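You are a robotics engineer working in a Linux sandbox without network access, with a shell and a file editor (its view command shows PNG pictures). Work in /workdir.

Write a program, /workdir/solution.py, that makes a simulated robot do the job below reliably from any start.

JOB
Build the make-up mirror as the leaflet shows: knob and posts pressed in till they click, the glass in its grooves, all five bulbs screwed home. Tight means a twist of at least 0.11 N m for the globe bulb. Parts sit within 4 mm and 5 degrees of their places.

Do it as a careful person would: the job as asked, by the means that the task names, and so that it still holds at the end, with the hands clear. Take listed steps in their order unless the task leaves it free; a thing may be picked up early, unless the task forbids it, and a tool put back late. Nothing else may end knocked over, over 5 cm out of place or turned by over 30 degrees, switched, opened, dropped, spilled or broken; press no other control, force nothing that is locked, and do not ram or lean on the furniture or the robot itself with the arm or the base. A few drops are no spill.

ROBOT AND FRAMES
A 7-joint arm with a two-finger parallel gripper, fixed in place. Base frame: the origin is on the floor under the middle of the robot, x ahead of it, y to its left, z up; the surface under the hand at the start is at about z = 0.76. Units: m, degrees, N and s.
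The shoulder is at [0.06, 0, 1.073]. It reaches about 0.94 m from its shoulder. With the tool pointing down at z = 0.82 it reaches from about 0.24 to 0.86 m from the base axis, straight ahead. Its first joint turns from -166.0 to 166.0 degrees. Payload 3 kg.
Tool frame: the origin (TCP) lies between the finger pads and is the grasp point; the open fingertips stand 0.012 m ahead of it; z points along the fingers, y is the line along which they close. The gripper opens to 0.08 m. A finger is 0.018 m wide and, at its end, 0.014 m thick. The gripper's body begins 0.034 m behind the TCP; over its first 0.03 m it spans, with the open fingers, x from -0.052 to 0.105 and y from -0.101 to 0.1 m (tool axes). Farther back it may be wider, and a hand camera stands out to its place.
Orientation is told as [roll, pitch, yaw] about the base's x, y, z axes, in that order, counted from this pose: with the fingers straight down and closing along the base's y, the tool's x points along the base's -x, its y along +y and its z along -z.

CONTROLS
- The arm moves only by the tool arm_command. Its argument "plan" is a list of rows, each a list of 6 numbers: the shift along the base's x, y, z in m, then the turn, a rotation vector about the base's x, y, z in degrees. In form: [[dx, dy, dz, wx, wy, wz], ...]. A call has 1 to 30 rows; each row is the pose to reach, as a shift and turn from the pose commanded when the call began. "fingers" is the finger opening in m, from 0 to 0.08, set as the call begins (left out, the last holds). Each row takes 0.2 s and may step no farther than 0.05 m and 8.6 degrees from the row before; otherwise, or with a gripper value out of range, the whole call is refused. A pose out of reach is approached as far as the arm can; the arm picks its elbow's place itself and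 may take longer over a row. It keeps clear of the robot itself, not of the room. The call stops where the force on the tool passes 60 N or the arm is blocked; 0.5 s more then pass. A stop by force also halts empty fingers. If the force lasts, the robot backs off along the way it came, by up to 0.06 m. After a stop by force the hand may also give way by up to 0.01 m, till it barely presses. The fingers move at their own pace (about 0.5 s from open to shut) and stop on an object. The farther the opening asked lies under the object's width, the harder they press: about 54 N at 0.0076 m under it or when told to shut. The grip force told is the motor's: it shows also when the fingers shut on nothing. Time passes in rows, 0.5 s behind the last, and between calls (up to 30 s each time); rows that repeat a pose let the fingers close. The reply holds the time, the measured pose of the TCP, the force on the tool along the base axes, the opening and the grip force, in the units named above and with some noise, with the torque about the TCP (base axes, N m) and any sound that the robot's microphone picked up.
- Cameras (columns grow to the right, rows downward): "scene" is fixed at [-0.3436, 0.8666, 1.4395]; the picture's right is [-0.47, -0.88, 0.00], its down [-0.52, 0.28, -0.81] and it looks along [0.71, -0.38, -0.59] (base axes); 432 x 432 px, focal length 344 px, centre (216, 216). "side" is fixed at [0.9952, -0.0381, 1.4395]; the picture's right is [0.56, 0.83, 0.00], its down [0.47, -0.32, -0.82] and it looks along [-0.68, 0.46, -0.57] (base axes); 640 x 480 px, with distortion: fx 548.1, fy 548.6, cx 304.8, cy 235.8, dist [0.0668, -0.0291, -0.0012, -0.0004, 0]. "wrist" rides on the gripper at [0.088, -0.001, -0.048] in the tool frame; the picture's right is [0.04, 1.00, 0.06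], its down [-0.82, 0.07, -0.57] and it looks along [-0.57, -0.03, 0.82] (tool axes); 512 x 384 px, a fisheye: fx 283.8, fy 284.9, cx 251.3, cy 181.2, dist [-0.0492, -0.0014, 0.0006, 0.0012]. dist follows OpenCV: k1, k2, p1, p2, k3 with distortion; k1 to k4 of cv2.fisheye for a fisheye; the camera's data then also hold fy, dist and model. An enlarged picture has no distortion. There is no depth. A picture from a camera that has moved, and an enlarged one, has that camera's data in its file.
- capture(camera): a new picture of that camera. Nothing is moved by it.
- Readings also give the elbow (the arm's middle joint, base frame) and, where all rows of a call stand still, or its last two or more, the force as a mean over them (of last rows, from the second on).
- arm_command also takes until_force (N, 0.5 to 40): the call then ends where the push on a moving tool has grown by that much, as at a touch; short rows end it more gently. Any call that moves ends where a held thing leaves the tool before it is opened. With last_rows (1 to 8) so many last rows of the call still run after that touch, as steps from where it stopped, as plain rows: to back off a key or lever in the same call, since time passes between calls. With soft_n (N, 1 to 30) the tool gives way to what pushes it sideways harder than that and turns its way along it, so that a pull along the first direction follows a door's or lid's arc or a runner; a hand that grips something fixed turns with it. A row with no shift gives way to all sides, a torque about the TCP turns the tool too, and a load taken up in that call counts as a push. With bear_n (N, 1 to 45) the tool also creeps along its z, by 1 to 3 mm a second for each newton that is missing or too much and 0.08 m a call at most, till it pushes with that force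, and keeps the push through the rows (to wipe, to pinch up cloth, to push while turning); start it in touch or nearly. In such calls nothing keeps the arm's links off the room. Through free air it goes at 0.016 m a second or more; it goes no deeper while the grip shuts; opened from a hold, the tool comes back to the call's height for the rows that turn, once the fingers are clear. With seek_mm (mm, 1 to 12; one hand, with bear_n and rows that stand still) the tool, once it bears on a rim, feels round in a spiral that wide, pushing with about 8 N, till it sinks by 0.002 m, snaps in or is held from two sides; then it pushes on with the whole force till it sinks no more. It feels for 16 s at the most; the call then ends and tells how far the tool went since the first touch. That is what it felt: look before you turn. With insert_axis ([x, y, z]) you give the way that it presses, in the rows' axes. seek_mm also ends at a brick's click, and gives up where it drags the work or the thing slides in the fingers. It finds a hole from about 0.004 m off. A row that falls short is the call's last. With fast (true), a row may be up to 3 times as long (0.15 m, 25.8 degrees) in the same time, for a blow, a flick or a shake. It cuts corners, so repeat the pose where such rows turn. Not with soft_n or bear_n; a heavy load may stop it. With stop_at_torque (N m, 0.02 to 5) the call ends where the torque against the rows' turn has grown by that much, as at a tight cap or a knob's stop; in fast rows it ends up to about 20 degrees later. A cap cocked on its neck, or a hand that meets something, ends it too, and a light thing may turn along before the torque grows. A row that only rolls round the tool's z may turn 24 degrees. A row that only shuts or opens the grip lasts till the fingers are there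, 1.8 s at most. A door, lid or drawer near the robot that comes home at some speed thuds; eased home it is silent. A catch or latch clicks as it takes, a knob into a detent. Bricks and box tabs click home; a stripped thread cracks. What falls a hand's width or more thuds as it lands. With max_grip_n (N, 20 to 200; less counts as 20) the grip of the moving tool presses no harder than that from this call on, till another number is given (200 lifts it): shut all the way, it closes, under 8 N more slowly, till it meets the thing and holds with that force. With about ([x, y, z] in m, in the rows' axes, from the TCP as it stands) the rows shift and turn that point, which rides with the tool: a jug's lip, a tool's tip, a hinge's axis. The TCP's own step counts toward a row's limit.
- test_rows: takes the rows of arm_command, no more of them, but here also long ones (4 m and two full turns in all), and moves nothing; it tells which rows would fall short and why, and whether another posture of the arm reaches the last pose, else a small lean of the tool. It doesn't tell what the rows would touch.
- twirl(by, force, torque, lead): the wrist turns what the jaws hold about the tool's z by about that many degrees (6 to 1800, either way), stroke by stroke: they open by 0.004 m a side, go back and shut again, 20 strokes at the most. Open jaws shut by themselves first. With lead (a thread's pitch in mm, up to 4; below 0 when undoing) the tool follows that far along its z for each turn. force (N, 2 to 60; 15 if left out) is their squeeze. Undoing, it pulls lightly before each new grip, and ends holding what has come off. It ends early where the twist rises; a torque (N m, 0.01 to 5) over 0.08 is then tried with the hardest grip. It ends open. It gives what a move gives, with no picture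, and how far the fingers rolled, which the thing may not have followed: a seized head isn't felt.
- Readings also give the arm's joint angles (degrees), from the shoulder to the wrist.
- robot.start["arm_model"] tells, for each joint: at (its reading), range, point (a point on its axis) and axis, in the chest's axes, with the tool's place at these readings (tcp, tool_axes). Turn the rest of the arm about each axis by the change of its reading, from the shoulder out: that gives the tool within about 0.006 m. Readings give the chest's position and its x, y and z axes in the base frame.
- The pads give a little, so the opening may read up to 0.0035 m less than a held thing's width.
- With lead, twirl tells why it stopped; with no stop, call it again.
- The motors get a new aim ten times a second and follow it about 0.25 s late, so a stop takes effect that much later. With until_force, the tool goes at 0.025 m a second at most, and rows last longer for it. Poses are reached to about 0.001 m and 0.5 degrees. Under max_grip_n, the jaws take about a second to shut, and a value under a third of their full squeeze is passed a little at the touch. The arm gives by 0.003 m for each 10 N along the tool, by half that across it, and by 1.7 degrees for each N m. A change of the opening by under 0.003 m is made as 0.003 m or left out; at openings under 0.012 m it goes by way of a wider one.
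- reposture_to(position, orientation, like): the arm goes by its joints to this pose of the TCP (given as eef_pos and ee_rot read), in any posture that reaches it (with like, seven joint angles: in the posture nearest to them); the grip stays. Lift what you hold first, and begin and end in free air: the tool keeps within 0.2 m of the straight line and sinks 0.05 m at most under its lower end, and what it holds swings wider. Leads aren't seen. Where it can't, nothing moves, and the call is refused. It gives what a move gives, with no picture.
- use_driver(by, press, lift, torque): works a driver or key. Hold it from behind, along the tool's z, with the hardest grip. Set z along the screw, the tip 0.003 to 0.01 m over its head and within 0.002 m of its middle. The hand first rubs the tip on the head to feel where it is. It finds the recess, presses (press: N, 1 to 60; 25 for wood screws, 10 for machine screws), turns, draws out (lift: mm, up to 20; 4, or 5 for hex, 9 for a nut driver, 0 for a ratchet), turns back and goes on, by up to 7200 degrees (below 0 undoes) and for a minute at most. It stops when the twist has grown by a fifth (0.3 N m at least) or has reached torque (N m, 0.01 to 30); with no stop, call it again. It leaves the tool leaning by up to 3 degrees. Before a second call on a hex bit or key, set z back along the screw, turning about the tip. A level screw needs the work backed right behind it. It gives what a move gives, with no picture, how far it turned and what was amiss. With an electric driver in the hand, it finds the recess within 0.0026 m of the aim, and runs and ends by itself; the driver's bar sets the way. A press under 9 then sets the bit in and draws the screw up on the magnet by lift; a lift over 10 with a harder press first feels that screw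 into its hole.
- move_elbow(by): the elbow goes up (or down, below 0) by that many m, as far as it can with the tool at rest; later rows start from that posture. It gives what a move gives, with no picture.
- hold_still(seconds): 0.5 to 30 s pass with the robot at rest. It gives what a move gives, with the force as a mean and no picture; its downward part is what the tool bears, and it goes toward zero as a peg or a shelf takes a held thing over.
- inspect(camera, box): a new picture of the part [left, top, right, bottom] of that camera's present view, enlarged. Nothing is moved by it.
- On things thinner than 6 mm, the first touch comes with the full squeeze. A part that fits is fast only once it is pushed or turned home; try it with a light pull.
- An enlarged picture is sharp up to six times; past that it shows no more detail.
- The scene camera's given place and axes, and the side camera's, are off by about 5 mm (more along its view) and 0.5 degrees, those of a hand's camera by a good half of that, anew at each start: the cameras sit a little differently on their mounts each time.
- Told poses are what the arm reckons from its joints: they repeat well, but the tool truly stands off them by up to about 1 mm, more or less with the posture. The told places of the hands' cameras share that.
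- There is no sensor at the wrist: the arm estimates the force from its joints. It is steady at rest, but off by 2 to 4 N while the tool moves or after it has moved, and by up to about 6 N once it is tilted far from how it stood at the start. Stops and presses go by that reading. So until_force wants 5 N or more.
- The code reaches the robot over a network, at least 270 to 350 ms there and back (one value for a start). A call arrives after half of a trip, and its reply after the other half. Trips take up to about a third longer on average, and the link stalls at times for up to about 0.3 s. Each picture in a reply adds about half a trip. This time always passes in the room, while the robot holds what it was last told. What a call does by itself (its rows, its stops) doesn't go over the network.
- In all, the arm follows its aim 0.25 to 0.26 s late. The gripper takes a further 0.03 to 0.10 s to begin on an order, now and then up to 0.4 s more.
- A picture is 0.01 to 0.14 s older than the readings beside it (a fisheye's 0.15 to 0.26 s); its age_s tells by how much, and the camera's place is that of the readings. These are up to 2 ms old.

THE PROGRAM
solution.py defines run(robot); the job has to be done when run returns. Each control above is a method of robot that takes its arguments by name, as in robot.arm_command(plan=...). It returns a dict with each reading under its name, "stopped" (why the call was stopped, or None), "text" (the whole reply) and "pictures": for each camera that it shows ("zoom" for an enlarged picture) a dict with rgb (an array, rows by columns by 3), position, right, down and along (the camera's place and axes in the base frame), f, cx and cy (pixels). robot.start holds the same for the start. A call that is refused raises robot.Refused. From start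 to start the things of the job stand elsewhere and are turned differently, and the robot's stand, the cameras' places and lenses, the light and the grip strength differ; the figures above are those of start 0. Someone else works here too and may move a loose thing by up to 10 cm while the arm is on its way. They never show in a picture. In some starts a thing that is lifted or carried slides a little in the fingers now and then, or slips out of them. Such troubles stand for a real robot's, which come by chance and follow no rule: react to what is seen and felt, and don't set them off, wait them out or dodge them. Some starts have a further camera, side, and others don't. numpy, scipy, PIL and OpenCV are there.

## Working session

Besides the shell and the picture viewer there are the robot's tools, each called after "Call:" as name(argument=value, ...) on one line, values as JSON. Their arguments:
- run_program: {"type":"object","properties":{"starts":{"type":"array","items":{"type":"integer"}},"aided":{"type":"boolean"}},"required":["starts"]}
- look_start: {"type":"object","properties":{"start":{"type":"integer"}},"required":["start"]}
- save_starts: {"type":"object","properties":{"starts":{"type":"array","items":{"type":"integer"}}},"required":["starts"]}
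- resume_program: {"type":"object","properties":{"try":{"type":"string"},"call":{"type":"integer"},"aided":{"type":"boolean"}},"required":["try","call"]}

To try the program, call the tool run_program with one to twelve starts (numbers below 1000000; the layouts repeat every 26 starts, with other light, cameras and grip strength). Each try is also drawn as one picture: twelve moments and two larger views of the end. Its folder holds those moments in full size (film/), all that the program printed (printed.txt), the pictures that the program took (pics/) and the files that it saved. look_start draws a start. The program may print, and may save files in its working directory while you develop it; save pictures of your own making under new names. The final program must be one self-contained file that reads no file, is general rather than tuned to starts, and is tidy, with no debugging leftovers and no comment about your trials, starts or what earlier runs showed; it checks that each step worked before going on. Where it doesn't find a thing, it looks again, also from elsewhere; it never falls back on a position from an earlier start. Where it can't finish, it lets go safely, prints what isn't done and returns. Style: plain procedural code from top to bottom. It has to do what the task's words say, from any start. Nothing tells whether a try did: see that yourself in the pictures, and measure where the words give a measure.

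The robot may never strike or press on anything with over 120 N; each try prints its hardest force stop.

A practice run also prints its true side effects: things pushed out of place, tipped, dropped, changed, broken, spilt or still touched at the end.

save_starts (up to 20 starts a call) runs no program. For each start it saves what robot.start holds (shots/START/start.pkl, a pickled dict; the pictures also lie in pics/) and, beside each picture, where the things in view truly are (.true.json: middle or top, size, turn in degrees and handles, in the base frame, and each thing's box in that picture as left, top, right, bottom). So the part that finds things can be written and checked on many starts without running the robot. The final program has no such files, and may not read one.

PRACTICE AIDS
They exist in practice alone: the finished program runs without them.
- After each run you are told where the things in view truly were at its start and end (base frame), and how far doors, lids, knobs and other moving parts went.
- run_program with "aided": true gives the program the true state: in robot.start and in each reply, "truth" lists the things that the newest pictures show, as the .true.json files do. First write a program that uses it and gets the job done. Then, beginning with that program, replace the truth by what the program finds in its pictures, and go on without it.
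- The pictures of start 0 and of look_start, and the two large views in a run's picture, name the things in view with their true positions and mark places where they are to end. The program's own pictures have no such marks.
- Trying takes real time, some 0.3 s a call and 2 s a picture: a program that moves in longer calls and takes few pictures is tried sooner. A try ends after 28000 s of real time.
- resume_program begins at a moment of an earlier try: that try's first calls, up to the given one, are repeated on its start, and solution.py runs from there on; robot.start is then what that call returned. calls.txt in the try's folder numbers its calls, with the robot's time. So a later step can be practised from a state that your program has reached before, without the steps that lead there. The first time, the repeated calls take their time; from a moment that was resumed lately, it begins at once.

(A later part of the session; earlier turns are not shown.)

```bash
cd /workdir && cat src/a_head.py src/b_arm.py src/j_steps.py
```

```text
"""Builds the make-up mirror: knob, two posts, glass, bulb rail and five bulbs.

A pose is a pair (position in m, 3 x 3 matrix of axes) in the base frame. The drawings of
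the parts are in mm; they are scaled by the kit's size, which is measured on the mirror base.
"""
import functools

import cv2
import numpy as np
from scipy import ndimage
from scipy.spatial import cKDTree
from scipy.spatial.transform import Rotation

MM = 0.001
EX, EY, EZ = np.eye(3)
LEVEL = np.eye(3)
TOOL_DOWN = np.diag([-1.0, 1.0, -1.0])
TABLE_HEIGHT = 0.76  # roughly; the true height is measured
SEATING_TORQUE, TIGHT_TORQUE = 0.06, 0.135  # N m
HARDEST_PUSH = 52    # N
STROKE = 108         # degrees; in a wider turn the open fingers would catch on the next bulb
LIFT = 0.026         # takes any part out of its holder
TRIES = 6            # for each part
PARTS = ['knob', 'post 1', 'post 2', 'glass', 'rail', *(f'bulb {k}' for k in range(1, 6))]

ARM = {}    # the robot, its last readings and what it holds
KIT = {}    # the kit's size and the surroundings
PLACE = {}  # the last seen pose of each part, by name


# ------------------------------------------------------------------ geometry

def unit(vector):
    return vector / np.maximum(np.linalg.norm(vector, axis=-1, keepdims=True), 1e-12)


def length(vector):
    return float(np.linalg.norm(vector))


def turn(vector):
    """The matrix of a rotation vector in degrees."""
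    return cv2.Rodrigues(np.radians(np.asarray(vector, float)))[0]


def turn_of(matrix):
    return Rotation.from_matrix(matrix).as_rotvec(degrees=True)


def swing(start, end):
    """The shortest rotation vector that takes one direction to another."""
    across = np.cross(start, end)
    return unit(across) * np.degrees(np.arctan2(length(across), start @ end))


def heading(vector):
    return np.degrees(np.arctan2(vector[..., 1], vector[..., 0]))


def wrapped(angle, low=-180.0):
    return (angle - low) % 360 + low


def compose(outer, inner):
    return outer[0] + outer[1] @ inner[0], outer[1] @ inner[1]


def inverse(pose):
    back = np.linalg.inv(pose[1])
    return -back @ pose[0], back


def shifted(pose, shift):
    return pose[0] + shift, pose[1]


def spun(pose, yaw, point=None):
    """A pose turned about the vertical through a point, or through itself."""
    point = pose[0] if point is None else point
    return point + turn(yaw * EZ) @ (pose[0] - point), turn(yaw * EZ) @ pose[1]


def levelled(pose):
    return pose[0], turn(swing(pose[1][:, 2], EZ)) @ pose[1]


def tilt_of(direction):
    return np.degrees(np.arccos(np.clip(direction[..., 2], -1, 1)))


def on_part(pose, points):
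    """Points of a part's drawing, in the base frame."""
    return pose[0] + np.asarray(points, float) @ pose[1].T * (KIT['scale'] * MM)


def tool_axes(yaw, pitch=0.0, roll=0.0):
    return turn(yaw * EZ) @ turn(pitch * EY) @ turn(roll * EX) @ TOOL_DOWN


def grid(*ranges):
    return np.stack(np.meshgrid(*ranges, indexing='ij'), axis=-1).astype(float)
# ------------------------------------------------------------------ arm

def note(reply, aim=None):
    """Keeps a reply's readings. Tells whether the call ran to its end."""
    roll, pitch, yaw = reply['ee_rot']
    pose = np.array(reply['eef_pos']), tool_axes(yaw, pitch, roll)
    whole = not reply['stopped'] and 'out of reach' not in reply['text']
    ARM.update(pose=pose, aim=pose, width=reply['width'], force=np.array(reply['ft_force']),
               torque=np.array(reply['ft_torque']), joints=np.array(reply['joint angles']))
    ARM['heard'] += str(reply.get('heard', ''))
    if aim is not None and whole:
        error = pose[0] - aim[0]
        twist = turn_of(pose[1] @ aim[1].T)
        loaded = length(ARM['force']) > 8
        share = 0.0 if loaded else 0.3 if length(error) < 1.5 * MM and length(twist) < 1 else 1.0
        ARM['aim'] = aim[0] + share * error, turn(share * twist) @ aim[1]
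    return whole


def as_rows(poses):
    position, axes = ARM['aim']
    return [np.r_[p - position, turn_of(r @ axes.T)].tolist() for p, r in poses]


def follow(poses, **options):
    for first in range(0, len(poses), 20):
        part = poses[first:first + 20]
        if not note(ARM['robot'].arm_command(plan=as_rows(part), **options), part[-1]):
            return False
    return True


def set_fingers(width, squeeze=200):
    follow([ARM['aim']], fingers=float(width), max_grip_n=squeeze)


def linkage(angles):
    """The joints' points and axes and the tool's pose, for rows of joint angles."""
    model = ARM['model']
    axes, shift = np.tile(LEVEL, (len(angles), 1, 1)), np.tile(ARM['chest'], (len(angles), 1))
    points, spins = [], []
    for joint in range(7):
        points.append(axes @ model['point'][joint] + shift)
        spins.append(axes @ model['axis'][joint])
        change = angles[:, joint, None] - model['at'][joint]
        step = Rotation.from_rotvec(spins[-1] * change, degrees=True).as_matrix()
        axes, shift = step @ axes, np.einsum('nij,nj->ni', step, shift - points[-1]) + points[-1]
    return (np.stack(points, 1), np.stack(spins, 1),
            axes @ model['tcp'] + shift, axes @ model['tool_axes'].T)


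def postures(poses):
    """Elbow-up joint angles for tool poses, and the degrees left to the nearest limit."""
    positions, axes = (np.array(part) for part in zip(*poses))
    angles = np.tile([0.0, 15, 0, 115, 0, 50, 0], (len(poses), 1))
    angles[:, 0] = heading(positions - ARM['shoulder'])
    upright = axes @ TOOL_DOWN
    yaw = np.degrees(np.arctan2(upright[:, 1, 0] - upright[:, 0, 1],
                                upright[:, 0, 0] + upright[:, 1, 1]))
    angles[:, 6] = wrapped(angles[:, 0] - yaw, -225)
    for _ in range(25):
        points, spins, tcp, tool = linkage(angles)
        error = np.hstack([positions - tcp, 0.3 * np.radians(turn_of(axes @ tool.swapaxes(1, 2)))])
        effect = np.concatenate([np.cross(spins, tcp[:, None] - points), 0.3 * spins], axis=2)
        damped = effect.swapaxes(1, 2) @ effect + 2e-4 * np.eye(6)
        change = np.degrees(effect @ np.linalg.solve(damped, error[..., None]))[..., 0]
        angles += change / np.maximum(1, np.abs(change).max(1, keepdims=True) / 15)
    low, high = ARM['model']['range'].T.copy()
    low[3] = 34  # the elbow is straight a little below this
    slack = np.minimum(angles - low, high - angles).min(1)
    return angles, np.where(np.abs(error).max(1) < MM, slack, -99)


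def path(start, end, step=0.04, eased=True):
    """Poses along a straight line, rolling the way round that the last joint allows."""
    angles = postures([start, end])[0]
    if start is ARM['aim']:
        angles[0] = ARM['joints']
    sweep = wrapped(heading(end[0] - ARM['shoulder']) - heading(start[0] - ARM['shoulder']))
    lean = swing(start[1][:, 2], end[1][:, 2])
    roll = turn_of((turn(lean) @ start[1]).T @ end[1])[2]
    roll = wrapped(roll, angles[1, 6] - angles[0, 6] - sweep - 180)
    rows = max(length(end[0] - start[0]) / step, np.hypot(length(lean), roll) / 8)
    count = max(1, int(np.ceil(rows * (1.5 if eased else 1))))
    shares = np.arange(1, count + 1) / count
    if eased:
        shares = shares ** 2 * (3 - 2 * shares)
    return [(start[0] + s * (end[0] - start[0]), turn(s * lean) @ start[1] @ turn(s * roll * EZ))
            for s in shares]


def raise_elbow():
    """Brings the arm back to the posture that is planned with, in steps that leave the tool at rest."""
    aim = ARM['aim']
    wanted = postures([aim])[0][0]
    angles = Rotation.from_matrix(aim[1] @ TOOL_DOWN).as_euler('xyz', degrees=True)
    steps = round(np.abs(wanted - ARM['joints']).max() / 14)
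    for like in np.linspace(ARM['joints'], wanted, steps + 1)[1:]:
        try:
            note(ARM['robot'].reposture_to(position=aim[0].tolist(), orientation=angles.tolist(),
                                           like=like.tolist()), aim)
        except ARM['robot'].Refused:
            print('   reposture refused', ARM['joints'], wanted)  #D
            return


def glide(pose, step=0.04):
    return follow(path(ARM['aim'], pose, step))


def creep(pose, step=0.004, force=6):
    """Goes slowly toward a pose. Tells whether it got there without touching anything."""
    return follow(path(ARM['aim'], pose, step, eased=False), until_force=force)


def within_reach(pose):
    """The pose, drawn in or out and turned about the vertical as far as the arm needs it."""
    outward = unit((pose[0] - ARM['shoulder']) * [1, 1, 0])
    changes = grid(np.arange(-15, 8) * 0.02, [0, -25, 25, -50, 50]).reshape(-1, 2)
    changes = changes[np.argsort(np.abs(changes) @ [1, 0.001])]
    poses = [(pose[0] + shift * outward, turn(yaw * EZ) @ pose[1]) for shift, yaw in changes]
    return poses[np.argmax(np.minimum(postures(poses)[1], 12))]
# ------------------------------------------------------------------ the leaflet's steps

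def see_seat(kind, point, axes):
    """Measures where the mirror stands, on the parts that make up a seat."""
    hosts = {'knob': ['base'], 'post': ['base'], 'bulb': ['rail']}.get(kind, ['post 1', 'post 2'])
    mouths = [seat_at(point + HANDLING[kind]['depth'] * EZ)[0]]
    if len(hosts) > 1:
        mouths = [on_part(PLACE[host], POST[2] * EZ) for host in hosts]
    rims = np.vstack([ring(mouth + MM * EZ, 0.013, 4)[:, :3] for mouth in mouths])
    go_and_see(hosts[0], rims, axes, 0.17 if kind in ('knob', 'bulb') else 0.24)
    changes = []
    for host, mouth in zip(hosts, mouths):
        views = pictures_of(host, PLACE[host]) + [close_view(mouth, 0.04) for _ in range(2 - len(hosts))]
        lean = 0.3 * (len(hosts) - 1)
        pose, match = refit(host, views, PLACE[host], [3, 3, 0.3, lean, lean, 1.5])
        print('   seat:', host, loc(pose, PLACE[host]), '%.2f' % match)  #D
        if match < 0.5:
            raise LookupError('the mirror is not where it was')
        changes.append(compose(pose, inverse(PLACE[host])))
    found = [change[0] + change[1] @ mouth for change, mouth in zip(changes, mouths)]
    yaw = turn_of(changes[0][1])[2]
    if len(hosts) > 1:
        yaw = heading(found[1] - found[0]) - heading(mouths[1] - mouths[0])
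    shift = (np.mean(found, axis=0) - np.mean(mouths, axis=0)) * [1, 1, 0]
    move_mirror(shifted(spun(PLACE['base'], yaw, np.mean(mouths, axis=0)), shift))


def see_rail(socket, play):
    """Measures the mirror once more, on the rail round a socket, from where the hand is.
    Tells whether enough of it showed."""
    views = [close_view(socket, radius) for radius in (0.11, 0.05)]
    pose, match = refit('rail', views, PLACE['rail'], play, (socket, LEVEL))
    print('   rail', loc(pose, PLACE['rail']), '%.2f' % match)  #D
    if match > 0.55:
        base = compose(pose, compose(inverse(PLACE['rail']), PLACE['base']))
        move_mirror((np.r_[base[0][:2], PLACE['base'][0][2]], base[1]))
    return match > 0.55


def put_in(name, point):
    """Takes a part to its seat, and presses it home if it is one that clicks."""
    kind = kind_of(name)
    depth = HANDLING[kind]['depth'] * KIT['scale'] * MM
    if not ARM['held'] and not pick_up(name, seat_at(point)):
        work_loose(name, seat_at(point))
    checkpoint(name + ' held')  #D
    axes = way_into(seat_at(point))[1] @ ARM['grip'][1].T
    see_seat(kind, point, turn((kind == 'bulb') * swing(axes[:, 2], -EZ)) @ axes)
    seat = hover_over(seat_at(point), depth)
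    if kind == 'bulb':
        see_rail(seat_at(point - 30 * EZ)[0], [0.9, 0.9, 0.9, 0, 0, 0.3])
        feel_into((seat_at(point)[0], seat[1]), depth)
    else:
        lower_into(seat, depth)
    if HANDLING[kind]['push']:
        press(HANDLING[kind]['push'])
    let_go()
    note_fitted(name, point)


def offset_of(name):
    """Looks at a fitted part. Gives how far it is from its seat along the base's axes, in mm."""
    lean = 6 if kind_of(name) == 'bulb' else 0.7
    pose, match = refit(name, pictures_of(name, PLACE[name]), PLACE[name], [1, 1, 2, lean, lean, 0.7])
    print('   offset', name, loc(pose, PLACE[name]), '%.2f' % match, vs_truth(name, pose))  #D
    if match < 0.3:
        del KIT['fitted'][name]
        raise LookupError(f'the {kind_of(name)} is not to be seen in its seat')
    return compose(inverse(PLACE[name]), pose)[0] / MM


def come_over(name, height, width, yaws):
    """Brings the hand, pointing down and turned by one of these angles against the mirror, over a
    fitted part. Gives its pose at that height on the part."""
    see_seat(kind_of(name), KIT['fitted'][name], turn(swing(ARM['aim'][1][:, 2], -EZ)) @ ARM['aim'][1])
    tools = [(on_part(PLACE[name], height * EZ), PLACE['base'][1] @ tool_axes(yaw)) for yaw in yaws]
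    costs = tightness(tools, width, obstacles(name), 0.04) + np.abs(postures(tools)[0][:, 6] + 100) / 50
    if costs.min() == np.inf:
        raise RuntimeError(f'there is no room over the {kind_of(name)}')
    set_fingers(width)
    travel(backed(tools[costs.argmin()], 0.04))
    return tools[costs.argmin()]


def press_on_top(name):
    """Presses a part home with the shut fingertips."""
    tool = come_over(name, SIZES[kind_of(name)][2] + 12, 0, range(0, 360, 15))
    offset_of(name)
    creep(shifted(tool, -3 * MM * EZ))
    press(HARDEST_PUSH)
    glide(backed(ARM['aim'], 0.045), 0.012)
    set_fingers(0.08)


def twist(degrees, torque):
    """Turns the bulb between the fingers. Tells whether the twist rose to this torque."""
    reply = ARM['robot'].twirl(by=degrees, force=12, torque=torque, lead=PITCH)
    note(reply)
    print('   twirl', degrees, torque, 'z %.1f' % (1000 * ARM['pose'][0][2]), ARM['force'], str(reply['stopped'])[-24:], reply['fingers rolled'], ARM['joints'][6], 'w %.0f t %.0f' % (ARM['width'] * 1000, reply['time_s']), spin_truth())  #D
    if ARM['width'] < GLOBE * MM:
        raise LookupError('the bulb is not between the fingers')
    return 'rose to the torque' in str(reply['stopped'])


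def screw_in(tool):
    """Turns a bulb stroke by stroke, each from this pose. Tells whether it seated."""
    for _ in range(14):
        if twist(STROKE, SEATING_TORQUE):
            return True
        tool = shifted(tool, -PITCH * STROKE / 360 * MM * EZ)
        glide(tool)
    return False


def screw_home(name):
    """Screws a bulb in. It is tightened by the shortest turns, as the mirror may turn along."""
    width = (2 * GLOBE * KIT['scale'] + HANDLING['bulb']['extra']) * MM
    tool = come_over(name, HANDLING['bulb']['grip'], width, (STROKE / 2, STROKE / 2 + 180))
    tool = shifted(tool, (offset_of(name)[2] - 1) * MM * EZ)
    if not creep(tool):
        raise RuntimeError('the fingers met something beside the bulb')
    checkpoint(name + ' in socket')  #D
    if name in KIT['screwed'] or screw_in(tool):
        KIT['screwed'].add(name)
        PLACE[name] = seat_at(KIT['fitted'][name] - THREAD * EZ)
    tight = name in KIT['screwed'] and any(twist(6, TIGHT_TORQUE) for _ in range(7))
    glide(backed(ARM['aim'], 0.07), 0.015)
    see_rail(on_part(PLACE[name], -30 * EZ), [1, 1, 0.5, 0, 0, 3])
    if not tight:
        KIT['screwed'].discard(name)
        raise RuntimeError('the bulb did not get tight')


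def make_fast(name):
    """Sees to it that a fitted part is all the way home."""
    kind = kind_of(name)
    if kind == 'bulb':
        screw_home(name)
    elif kind in ('knob', 'post') and 'snap' not in ARM['heard']:
        press_on_top(name)
        if 'snap' not in ARM['heard']:
            raise RuntimeError(f'the {kind} did not click')
    elif kind == 'glass':
        face(name, tool_axes(heading(PLACE['base'][1][:, 1]), -10))
    if offset_of(name)[2] > 2.5:
        raise RuntimeError(f'the {kind} stands too high')
    KIT['fast'].add(name)
    checkpoint(name + ' fast')  #D
```

```bash
cd /workdir && cat src/h_hand.py src/i_room.py src/k_run.py
```

```text
# ------------------------------------------------------------------ measuring parts closely

# For each kind, the middles (x toward the camera) and radii of the pictures that it is measured in.
SPOTS = {'base': [(BASE[2] * EZ, 135)], 'knob': [(9 * EZ, 32)], 'post': [(145 * EZ, 30), (40 * EZ, 50)],
         'glass': [(80 * EZ, 120), ([80, 0, 105], 28), ([85, 0, 10], 28)],
         'rail': [(25 * EZ, 140), ([60, 0, 25], 40)], 'bulb': [(-8 * EZ, 48)]}


def pictures_of(name, pose):
    side = [np.sign((compose(ARM['pose'], ARM['camera'])[0] - pose[0]) @ pose[1][:, 0]), 1, 1]
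    return [close_view(on_part(pose, np.multiply(middle, side)), radius * MM)
            for middle, radius in SPOTS[kind_of(name)]]


def refit(name, views, pose, play, pivot=None):
    """Fits a part from starting poses within its play, and again round the best while that gains."""
    screens, drawing = screens_but(name), DRAWINGS[kind_of(name)]
    if name == ARM['held'] and kind_of(name) == 'post':
        drawing = held_post_edges
    hinge = compose(inverse(pose), pivot or (pose[0], LEVEL))
    nudges = [np.zeros(6)] + [size * step for step in np.diag(play) if step.max() >= 1
                              for size in (-2.2, -0.9, 0.9, 2.2)]
    for _ in range(4):
        finds = []
        for nudge in nudges:
            moved = compose(compose(pose, hinge), (nudge[:3] * MM, turn(nudge[3:])))
            found, match = fit(views, drawing, compose(moved, inverse(hinge)), play, pivot=moved, screens=screens)
            finds.append((found, match - 0.015 * nudge.any()))
        pose, match = ranked(views, drawing, finds, screens)[0]
        if match < finds[0][1] + 0.03:
            break
    show(name, views, (pose, match), drawing)  #D
    return pose, match


def locate(name, views):
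    """Measures a loose part near where it was last seen; the last picture has to bear it out."""
    kind, screens = kind_of(name), screens_but(name)
    play = {'bulb': [3, 3, 2, 6, 6, 8], 'knob': [3, 3, 0.5, 0, 0, 0],
            'post': [2, 2, 1, 0.7, 0.7, 4]}.get(kind, [3, 3, 0.5, 0, 0, 1.5])
    pivot = None
    if kind == 'glass' and KIT['clipped']:  # it may lean in its clips
        play[3], pivot = 2.5, (on_part(PLACE[name], GLASS[2] * EZ), PLACE[name][1])
    pose = best_of(refit(name, views, spun(PLACE[name], yaw), play, pivot)
                   for yaw in ((0, 90) if kind == 'post' else (0,)))[0]
    match = fit(views[-1:], DRAWINGS[kind], pose, [0.5] * 6, (1, 0.7), screens=screens)[1]
    print('   locate', name, loc(pose), 'change', loc(pose, PLACE[name]), '%.2f' % match)  #D
    if match < 0.35:
        raise LookupError(f'the {kind} is not where it was')
    PLACE[name] = pose


def face(name, axes):
    """Brings the camera to where it sees the whole of a part."""
    kind = kind_of(name)
    set_fingers(0.08)
    go_and_see(name, on_part(PLACE[name], skin_of(kind)[::17]), axes, 0.15 + SPOTS[kind][0][1] * MM)


def look_in_hand(earlier=()):
    """Measures how the held part sits between the fingers, where it may have slid.
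    Earlier pictures of it count as well."""
    name, pose = ARM['held'], compose(ARM['pose'], ARM['grip'])
    views = pictures_of(name, pose)
    views = [dict(view, told=views[0]['told'], screens=views[0]['screens'][:-1]) for view in [*earlier, *views]]
    play = {'bulb': [2, 0.4, 2, 4, 5, 4],
            'glass': [1, 0.4, 0.3, 0.5, 1, 0.5]}.get(kind_of(name), [2, 0.4, 2, 0.5, 2, 0.5])
    found, match = refit(name, views, pose, play, ARM['pose'])
    if match < 0.7:
        wider = refit(name, views, pose, np.multiply(play, [2, 1, 2.5, 1, 2, 1]), ARM['pose'])
        found, match = best_of([(found, match + 0.03), wider])
    print('   in hand', name, loc(found, pose), '%.2f' % match, vs_truth(name, found))  #D
    if match < 0.25:
        raise RuntimeError(f'the {kind_of(name)} is not to be seen in the fingers')
    ARM['grip'] = compose(inverse(ARM['pose']), found)


# ------------------------------------------------------------------ choosing grips
# A grasp is a pose of the tool at a part; a grip is the part's pose in the tool's frame.

# For each kind: how high it is gripped, what the fingers open beyond its width and how deep it goes
# into its seat (mm), the squeeze and the push in that grip (N), and the turns after which it is the same.
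HANDLING = {
    'knob': dict(grip=16.0, extra=12, depth=11.45, squeeze=200, push=22, twins=range(0, 360, 15)),
    'post': dict(grip=141.0, extra=18, depth=20.7, squeeze=200, push=45, twins=(0, 180)),
    'glass': dict(grip=109.0, extra=20, depth=134.3, squeeze=200, push=0, twins=(0, 180)),
    'rail': dict(grip=14.5, extra=12, depth=11.1, squeeze=200, push=15, twins=(0, 180)),
    'bulb': dict(grip=4.0, extra=10, depth=7.5, squeeze=25, push=0, twins=range(0, 360, 15))}


def span_of(name, grip):
    """From where to where a part reaches between the pads."""
    points = on_part(grip, skin_of(kind_of(name)))
    across = points[np.abs(points[:, [0, 2]]).max(1) < 10 * MM, 1]
    return np.array([across.min(initial=0), across.max(initial=0)])


def opening_for(name, grip):
    return min(np.ptp(span_of(name, grip)) + HANDLING[kind_of(name)]['extra'] * MM, 0.08)


def backed(tool, distance):
    return shifted(tool, -distance * tool[1][:, 2])


def bulb_grasps(bulb, steps, extra):
    """Across the globe, best with the cap toward the camera; or else from end to end."""
    yaw, pitch, roll = grid(*map(range, (0, -30, -20), (360, 61, 21), steps)).reshape(-1, 3).T
    angles = np.c_[roll, pitch, yaw + heading(bulb[1][:, 2])]
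    tools = Rotation.from_euler('xyz', angles, degrees=True).as_matrix() @ TOOL_DOWN
    caps, costs, grasps = -bulb[1][:, 2] @ tools, extra + (pitch / 35) ** 2 + (roll / 25) ** 2, []
    fingertips = hand_blocks(0.044)[[0, 3]].swapaxes(0, 1)
    for axes, cap, cost, lean in zip(tools, caps, costs, tilt_of(caps @ turn(15 * EY))):
        if abs(cap[1]) < 0.75 and cap[2] > -0.75:
            aside = 4 * np.sign(cap[0]) * (abs(cap[1]) > 0.6)  # keeps the fingers off the neck
            cost += lean / 25 + 5 * abs(cap[1]) + 5 * (cap[0] < -0.1) + abs(aside)
            for globe in np.array([[aside, 0, short] for short in (0, 3, 6)]):
                if box_gaps(globe + np.outer([14, 19, 25], cap), *fingertips).min() > 10:
                    grasps.append((cost + globe[2] / 2.5, (bulb[0] - axes @ globe * MM, axes)))
        elif abs(cap[1]) > 0.88 and abs(cap[0]) < 0.37 and cap[2] < 0.33:
            middle = axes @ [16 * cap[0], 16 * cap[1] - 5.5 * np.sign(cap[1]), 0] * MM
            grasps.append((cost + 8 + 30 * (1 - abs(cap[1])), (bulb[0] + middle, axes)))
    return grasps


def grasps_of(name):
    """The grasps of a part, each with a cost for how awkward it is."""
    kind, part = kind_of(name), PLACE[name]
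    if kind == 'bulb':
        return bulb_grasps(part, (10, 10, 10), 0) + bulb_grasps(part, (7, 2, 8), 9)
    yaws = range(0, 360, {'knob': 15, 'post': 90}.get(kind, 180))
    shifts, grasps = {'glass': [-9], 'rail': [0, -28, 28, -52, 52]}.get(kind, [0]), []
    for yaw, pitch, shift in grid(yaws, range(-80, 81, 5), shifts).reshape(-1, 3):
        point = HANDLING[kind]['grip'] * EZ + shift * turn(yaw * EZ)[:, 0]
        grasps.append((abs(pitch) / 12 + abs(shift) / 30,
                       (on_part(part, point), part[1] @ tool_axes(yaw, pitch))))
    return grasps


def failures_at(tool):
    """How often the fingers have met something in a grasp like this one."""
    return sum(length(tool[0] - other[0]) < 0.015 and abs(tool[1][:, 1] @ other[1][:, 1]) > 0.91
               for other in KIT['failed'])


def tightness(tools, widths, around, rise):
    """A cost for how tight it is at these poses, and behind and above them."""
    widths = np.broadcast_to(widths, len(tools))
    room = leeway(tools, widths, around)
    for others in ([backed(tool, 0.02) for tool in tools], [backed(tool, 0.04) for tool in tools],
                   [shifted(tool, rise * EZ) for tool in tools]):
        left = np.flatnonzero(room > 1)
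        if len(left):
            room[left] = np.minimum(room[left], leeway([others[k] for k in left], widths[left], around))
    return np.where(room > 1, 14 / np.maximum(room, 1), np.inf)


def best_twin(name, seat, grip, around):
    """Which way round to put a part into its seat, held like that: the cost and its pose."""
    how = HANDLING[kind_of(name)]
    seats = [spun(seat, yaw) for yaw in how['twins']]
    tools = [compose(pose, inverse(grip)) for pose in seats]
    costs = tightness(tools, opening_for(name, grip), around, (how['depth'] + 15) * MM)
    angles, slack = postures(tools)
    costs += np.abs(angles[:, 6] + 10) / 300 + 10 / np.maximum(slack, 1)
    return costs.min(), seats[costs.argmin()]


def best_grasp(name, seat):
    """The grasp that suits both the place where a part lies and its seat: its cost and pose."""
    grasps = [(cost + 8 * failures_at(tool), tool) for cost, tool in grasps_of(name)]
    grasps.sort(key=lambda grasp: grasp[0])
    around, best, at_seat = obstacles(name), (np.inf, None), {}
    for first in range(0, len(grasps), 60):
        costs, tools = zip(*grasps[first:first + 60])
        if costs[0] + 3 > best[0]:
            break
        grips = [compose(inverse(tool), PLACE[name]) for tool in tools]
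        widths = [opening_for(name, grip) for grip in grips]
        costs = costs + tightness(tools, widths, around, 0 if is_lying(name) else LIFT)
        for index in np.argsort(costs):
            if costs[index] + 0.7 < best[0]:
                hold = first + index
                if kind_of(name) in ('knob', 'bulb'):  # round: only the hand's lean counts
                    hold = tuple(np.round(12 * grips[index][1] @ seat[1][2]))
                if hold not in at_seat:
                    at_seat[hold] = best_twin(name, seat, grips[index], around)[0]
                if costs[index] + at_seat[hold] < best[0]:
                    best = costs[index] + at_seat[hold], tools[index]
    return best


def grasp_for(name, seat):
    cost, grasp = best_grasp(name, seat)
    if grasp is None:
        raise RuntimeError(f'there is no room to grip the {kind_of(name)}')
    print('   grasp', name, '%.1f' % cost, loc((grasp[0], grasp[1] @ TOOL_DOWN)))  #D
    return grasp


def way_into(seat):
    cost, pose = best_twin(ARM['held'], seat, ARM['grip'], obstacles())
    if cost == np.inf:
        raise RuntimeError(f"there is no room to put the {kind_of(ARM['held'])} down")
    return pose


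# ------------------------------------------------------------------ handling

def check_hold():
    if ARM['width'] < 0.3 * ARM['gripped']:
        raise LookupError(f"the {kind_of(ARM['held'])} has slipped out of the fingers")


def take_hold(name, seat):
    """Looks at a part twice on the way in and grips it."""
    kind = kind_of(name)
    face(name, turn(40 * EZ) @ grasp_for(name, seat)[1])
    views = pictures_of(name, PLACE[name])
    locate(name, views)
    for _ in range(3):
        planned = grasp_for(name, seat)
        grip = compose(inverse(planned), PLACE[name])
        set_fingers(opening_for(name, grip))
        travel(backed(planned, 0.04))
        views.append(close_view(planned[0], min(SPOTS[kind][0][1] * MM, 0.06)))
        locate(name, views)
        grasp = compose(PLACE[name], inverse(grip))
        if kind == 'bulb':
            turned = length(swing(planned[1] @ grip[1][:, 2], PLACE[name][1][:, 2]))
            grasp = PLACE[name][0] - planned[1] @ grip[0], planned[1]
        else:
            turned = length(turn_of(grasp[1] @ planned[1].T))
        if length(grasp[0] - planned[0]) < 2 * MM and turned < 6:
            break
    if creep(backed(grasp, 0.025)):
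        creep(grasp)
    if length(ARM['pose'][0] - grasp[0]) > 2 * MM:
        KIT['failed'].append(grasp)
        raise RuntimeError(f'the fingers met something beside the {kind}')
    set_fingers(0, HANDLING[kind]['squeeze'])
    print('   gripped %.1f of %.1f' % (ARM['width'] * 1000, np.ptp(span_of(name, grip)) * 1000), 'off', (ARM['pose'][0] - grasp[0]) * 1000, ARM['force'])  #D
    width = np.ptp(span_of(name, grip))
    if abs(ARM['width'] + MM - width) > max(3.5 * MM, 0.16 * width) or ARM['width'] < MM:
        raise RuntimeError(f'the fingers missed the {kind}')
    ARM.update(held=name, grip=compose(inverse(ARM['pose']), PLACE[name]), gripped=ARM['width'])


def pull_up():
    """Raises the held part, too gently to lift the board. Tells whether it came along."""
    goal = backed(ARM['aim'], LIFT) if is_lying(ARM['held']) else shifted(ARM['aim'], LIFT * EZ)
    came = creep(goal, 1.5 * MM, 8) or creep(goal, 1.5 * MM, 8)
    check_hold()
    return came


def let_go():
    name, ARM['held'] = ARM['held'], None
    PLACE[name], width = compose(ARM['pose'], ARM['grip']), ARM['width']
    if name == 'glass':  # it settles between the fingers before they leave it
        set_fingers(width + 3.2 * MM)
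        follow([ARM['aim']] * 10)
    set_fingers(min(width + (HANDLING[kind_of(name)]['extra'] + 1) * MM, 0.08))
    glide(backed(ARM['aim'], 0.045), 0.012)


def pick_up(name, seat):
    """Grips a part and lifts it. Tells whether it came; if not, it is left where it is."""
    take_hold(name, seat)
    if pull_up():
        return True
    creep(compose(PLACE[name], inverse(ARM['grip'])), 1.5 * MM)
    let_go()
    return False


def gap_to(seat):
    return (compose(ARM['pose'], ARM['grip'])[0] - seat[0])[2] / MM


def hover_over(seat, depth):
    """Brings the held part over a seat and measures it there. Gives its pose in that seat."""
    seat, earlier = way_into(seat), []
    tool = compose(shifted(seat, (depth + 0.02) * EZ), inverse(ARM['grip']))
    if ARM['held'] == 'glass':  # from another place it mirrors other edges, but its own stay
        travel(shifted(tool, 0.03 * EZ))
        earlier = pictures_of('glass', compose(ARM['pose'], ARM['grip']))
    travel(tool)
    check_hold()
    look_in_hand(earlier)
    return seat


def sink_to(seat):
    """Goes straight down till the held part rests. Tells whether it is in its seat then."""
    if gap_to(seat) < 12 or creep(shifted(ARM['aim'], -(gap_to(seat) - 8) * MM * EZ)):
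        creep(shifted(ARM['aim'], -(gap_to(seat) + 6) * MM * EZ), 0.002)
    check_hold()
    print('   lowered', ARM['held'], loc(compose(ARM['pose'], ARM['grip']), seat), ARM['force'], ARM['heard'])  #D
    return gap_to(seat) < (12 if ARM['held'] == 'glass' else 4) or 'snap' in ARM['heard']


def lower_into(seat, depth):
    """Lowers the held part into its seat, and feels for the way in where it meets the rim."""
    tool, ARM['heard'] = compose(seat, inverse(ARM['grip'])), ''
    glide(shifted(tool, (depth + 0.015) * EZ), 0.01)
    creep(shifted(tool, (depth + 0.003) * EZ))
    miss = (compose(ARM['pose'], ARM['grip'])[0] - seat[0]) * [1, 1, 0]
    if (not depth or creep(shifted(tool, (depth - 0.005) * EZ - 0.5 * miss), 0.002)) and sink_to(seat):
        return
    if depth:
        print('   on the rim at %.1f' % gap_to(seat))  #D
        note(ARM['robot'].arm_command(plan=[[0] * 6] * 3, bear_n=10, seek_mm=3, insert_axis=[0, 0, -1]))
    if not sink_to(seat):
        raise RuntimeError(f"the {kind_of(ARM['held'])} did not go all the way down")


def feel_into(seat, depth):
    """Lowers the held bulb into its socket, lightly, as a push could lever the rail off its posts.
    Where it meets the rim, it tries again a little to each side."""
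    tool = compose(seat, inverse(ARM['grip']))
    sides = turn(heading(tool[1][:, 1]) * EZ)[:, :2] * MM
    for aside in ((0, 0), (0, 1.5), (0, -1.5), (1.5, 0), (-1.5, 0), (0, 3), (0, -3)):
        aim = shifted(tool, sides @ aside)
        glide(shifted(aim, (depth + 0.003) * EZ), 0.005)
        miss = (ARM['pose'][0] - aim[0]) * [1, 1, 0]
        creep(shifted(aim, -0.5 * miss), 1.5 * MM)
        check_hold()
        print('   felt', aside, loc(compose(ARM['pose'], ARM['grip']), seat), ARM['force'])  #D
        if gap_to(seat) < 3.3:
            return
    raise RuntimeError('the bulb did not go into its socket')


def press(limit):
    """Pushes straight down, harder and harder, till a click or till the limit in N."""
    start = ARM['pose']
    for _ in range(20):
        if 'snap' in ARM['heard'] or ARM['force'][2] > limit:
            break
        drift = (ARM['pose'][0] - start[0]) * [1, 1, 0]
        twist = turn_of(ARM['pose'][1] @ start[1].T)
        upright = ARM['aim'][0] - drift, turn(-twist) @ ARM['aim'][1]
        follow([shifted(upright, -deeper * MM * EZ) for deeper in (0.7, 1.4, 2, 2.5, 2.5)])
        if start[0][2] - ARM['pose'][0][2] > 2.8 * MM:
            break
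    print('   pressed', (ARM['pose'][0] - start[0]) * 1000, ARM['force'], ARM['heard'])  #D
    follow([ARM['pose']] * 2)
# ------------------------------------------------------------------ making room

def free_spot(name):
    """A pose in which a part can rest on the front of the board, well away from all else."""
    kind, board = kind_of(name), PLACE['board']
    spots = on_part(board, grid(range(-300, 301, 15), range(-125, -50, 10), [0]).reshape(-1, 3))
    span = np.linspace(-1, 1, 9)[:, None] * box_of(name, board)[2][0] * board[1][:, 0]
    parts = np.array([pose[0] for other, pose in PLACE.items() if other not in (name, 'board')])
    bare, apart = (cKDTree(points[:, :2]).query((spots[:, None] + span)[..., :2])[0].min(1)
                   for points in (obstacles(name).data, parts))
    spot = spots[np.argmax(np.minimum(bare, 0.4 * apart))]
    if kind != 'bulb':
        return spot, board[1]
    axes = PLACE[name][1]
    lying = turn(heading(axes[:, 2]) * EZ) @ turn(71 * EY)[:, 2]
    return spot + GLOBE * KIT['scale'] * MM * EZ, turn(swing(axes[:, 2], lying)) @ axes


def clipped_spot():
    """A pose of the glass in one or both of its clips, away from a loose knob, or None."""
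    board, around, best = PLACE['board'], obstacles('glass', 'board'), (None, -1)
    for shift in (0, -50, 50, -90, 90, 120):
        spot = on_part(board, CLIPS + shift * EX), board[1]
        skin = on_part(spot, skin_of('glass'))
        apart = min([0.07] + [cKDTree(skin).query(PLACE[name][0])[0] for name in loose_parts('knob')])
        if around.query(skin)[0].min() > 9 * MM:
            best = best_of([best, (spot, apart - abs(shift) * MM / 10)])
    return best[0]


def see_clips(spot):
    """Measures the clips. Gives the held glass's pose in them, corrected."""
    clips = on_part(PLACE['board'], CLIPS), PLACE['board'][1]
    tops = on_part(clips, [[-56, 0, 23], [56, 0, 23]])
    go_and_see('clips', tops, way_into(spot)[1] @ ARM['grip'][1].T, 0.24)
    pose, match = refit('clips', [close_view(top, 0.035) for top in tops], clips, [3, 3, 0.3, 0, 0, 1.5])
    print('   clips', loc(pose, clips), '%.2f' % match)  #D
    if match < 0.3:
        raise LookupError('the clips are not where they were')
    return compose(pose, compose(inverse(clips), spot))


def set_aside(name):
    """Puts a part down on a free spot; the glass, which topples easily, goes into its clips."""
    in_clips = name == 'glass' and (ARM['held'] or not KIT['clipped']) and clipped_spot()
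    spot, depth = (in_clips, 22 * KIT['scale'] * MM) if in_clips else (free_spot(name), 0)
    print('   setting aside', name, loc(PLACE[name]), 'to', loc(spot))  #D
    if not ARM['held'] and not pick_up(name, spot):
        raise RuntimeError(f'the {kind_of(name)} is stuck')
    lower_into(hover_over(see_clips(spot) if in_clips else spot, depth), depth)
    let_go()
    KIT['clipped'] |= bool(in_clips)
    locate(name, pictures_of(name, PLACE[name]))
    checkpoint(name + ' aside')  #D


def rock_post():
    """Rocks the gripped post about its foot, under a pull that is too light to lift the board.
    Tells whether it came out."""
    tool, post, idle = ARM['pose'], compose(ARM['pose'], ARM['grip']), ARM['force'][2]
    foot, shares = on_part(post, 7 * EZ), (1 - np.cos(np.linspace(0, np.pi, 31)[1:])) / 2
    for sway in (angle * post[1][:, 1] for angle in (22, -22, 16, -16, 11, -11)):
        spins = [turn(share * sway) for share in shares[9::5]]
        poses = [(foot + spin @ (tool[0] - foot), spin @ tool[1]) for spin in spins]
        if leeway(poses, ARM['width'], obstacles()).min() > 2:
            break
    else:
        return False
    print('   rocking', sway, idle)  #D
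    for _ in range(5):
        for sign in (1, -1):
            pull = idle - ARM['force'][2]
            follow([shifted(ARM['aim'], 0.3 * MM * (11 - pull) * EZ)])
            rows = [[0, 0, share * MM, *(sign * share * sway).tolist()] for share in shares]
            about = ARM['aim'][1] @ tool[1].T @ (foot - tool[0])
            note(ARM['robot'].arm_command(plan=rows, about=about.tolist()))
            print('     rock', (ARM['pose'][0] - tool[0]) * 1000, ARM['force'])  #D
            check_hold()
        if idle - ARM['force'][2] < 5 and ARM['pose'][0][2] > tool[0][2] + 4 * MM:
            return pull_up()
    return False


def work_loose(name, seat):
    """Walks a wedged post out of its holder. That jolts the board, so the glass is clipped first."""
    if kind_of(name) != 'post':
        raise RuntimeError(f'the {kind_of(name)} is stuck')
    if loose_parts('glass') and not KIT['clipped']:
        set_aside('glass')
    KIT['surveyed'] = False
    for _ in range(10):
        take_hold(name, seat)
        free = rock_post()
        look_in_hand()
        if free:
            return
        let_go()
    raise RuntimeError('the post is stuck in its holder')


def cost_with(changes, name, seat):
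    """What a part's best grasp would cost if some parts were in other places."""
    before = dict(PLACE)
    PLACE.update(changes)
    cost = best_grasp(name, seat)[0]
    PLACE.clear()
    PLACE.update(before)
    return cost


def make_room(name, seat):
    """Lays a part more handily, or else takes a neighbour out of its way."""
    spot, gone = free_spot(name), {}
    if cost_with({}, name, spot) + cost_with({name: spot}, name, seat) < np.inf:
        return set_aside(name)
    for other in sorted(loose_parts(), key=lambda other: length(PLACE[other][0] - PLACE[name][0]))[1:]:
        if cost_with({}, other, free_spot(other)) < np.inf:
            gone[other] = shifted(PLACE[other], -EZ)
            if min(cost_with(gone, name, goal) for goal in (seat, spot)) < np.inf:
                return set_aside(other)
    raise RuntimeError(f'there is no room to grip the {kind_of(name)}')


def clear_back():
    """Fetches the bulbs that the finished mirror would shut in. Gives those that have to wait."""
    built = dict(zip(PARTS[:5], (seat_at(point) for points in SEATS.values() for point in points)))
    waiting = []
    for name in loose_parts('bulb'):
        later = cost_with(built, name, free_spot(name))
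        now = cost_with({}, name, free_spot(name)) if later > 15 else later
        if now == np.inf or now > 20 and len(vacant('post')) == 2:
            waiting.append(name)
        elif later > now + 4:
            set_aside(name)
    return waiting
# ------------------------------------------------------------------ the whole job

def next_part(kind, waiting):
    """The farthest empty seat for a kind of part, and the part that is handiest for it.
    Where a bulb waits to be fetched, the part is taken from near it to the seat far from it."""
    focus = PLACE[waiting[0]][0] if waiting else ARM['shoulder']
    point = max(vacant(kind), key=lambda point: length(seat_at(point)[0] - focus))
    if ARM['held']:
        return ARM['held'], point
    if not loose_parts(kind):
        raise LookupError(f'no {kind} is to be seen')
    seat = seat_at(point)
    near = focus if waiting else seat[0]
    for _ in range(4):
        cost, name = min((cost_with({}, name, seat) + 10 * length(PLACE[name][0] - near), name)
                         for name in loose_parts(kind))
        if cost < np.inf:
            break
        make_room(name, seat)
    return name, point


def build():
    """Does what is left of the leaflet's steps, in their order."""
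    for name in set(KIT['fitted']) - KIT['fast']:
        face(name, ARM['aim'][1])
        make_fast(name)
    for kind in SEATS:
        while vacant(kind):
            if ARM['held'] and kind_of(ARM['held']) != kind:
                set_aside(ARM['held'])
            if not KIT['surveyed']:
                survey()
            waiting = clear_back() if kind in ('post', 'glass', 'rail') and not ARM['held'] else []
            name, point = next_part(kind, waiting)
            put_in(name, point)
            make_fast(name)


def get_clear():
    """Finds out whether a part is still in the hand, and backs away from the work."""
    note(ARM['robot'].hold_still(seconds=1))
    if ARM['held'] and ARM['width'] < 0.3 * ARM['gripped']:
        ARM['held'], KIT['surveyed'] = None, False
    if not ARM['held']:
        set_fingers(min(ARM['width'] + 0.008, 0.08))
    for _ in range(8 if ARM['held'] else 3):
        if not PLACE or leeway([ARM['aim']], ARM['width'], obstacles(), bool(ARM['held']))[0] > 12:
            break
        creep(shifted(ARM['aim'], 0.02 * (EZ if ARM['held'] else -ARM['aim'][1][:, 2])), 0.002, 8)


def withdraw(home):
    """Puts down what is still in the hand and goes back to where the arm began."""
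    try:
        get_clear()
        if ARM['held']:
            set_aside(ARM['held'])
        if PLACE:
            travel(home)
    except (LookupError, RuntimeError, ARM['robot'].Refused) as trouble:
        print(f'While withdrawing: {trouble}')
        if ARM['held']:
            creep(shifted(ARM['aim'], (TABLE_HEIGHT - ARM['aim'][0][2]) * EZ))
            let_go()


def run(robot):
    wake(robot)
    home, troubles = shifted(ARM['pose'], 0.08 * EZ), 0
    while troubles < TRIES:
        done = len(KIT['fast'])
        try:
            if troubles:
                get_clear()
            if not KIT['surveyed']:
                survey()
                checkpoint('survey')  #D
            if ARM['held'] and troubles == TRIES // 2:  # for a new grip
                set_aside(ARM['held'])
            build()
            break
        except (LookupError, RuntimeError, robot.Refused) as trouble:
            print(f'Trouble: {trouble}')
            if type(trouble) in (KeyError, IndexError): import traceback; print(traceback.format_exc())  #D
            checkpoint('TROUBLE')  #D
            troubles = 1 if len(KIT['fast']) > done else troubles + 1
            if isinstance(trouble, LookupError) or troubles % 2 == 0:
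                KIT['surveyed'] = False
    withdraw(home)
    undone = [name for name in PARTS if name not in KIT['fast']]
    print('Not done: ' + ', '.join(undone) if undone else 'The mirror is built.')
```

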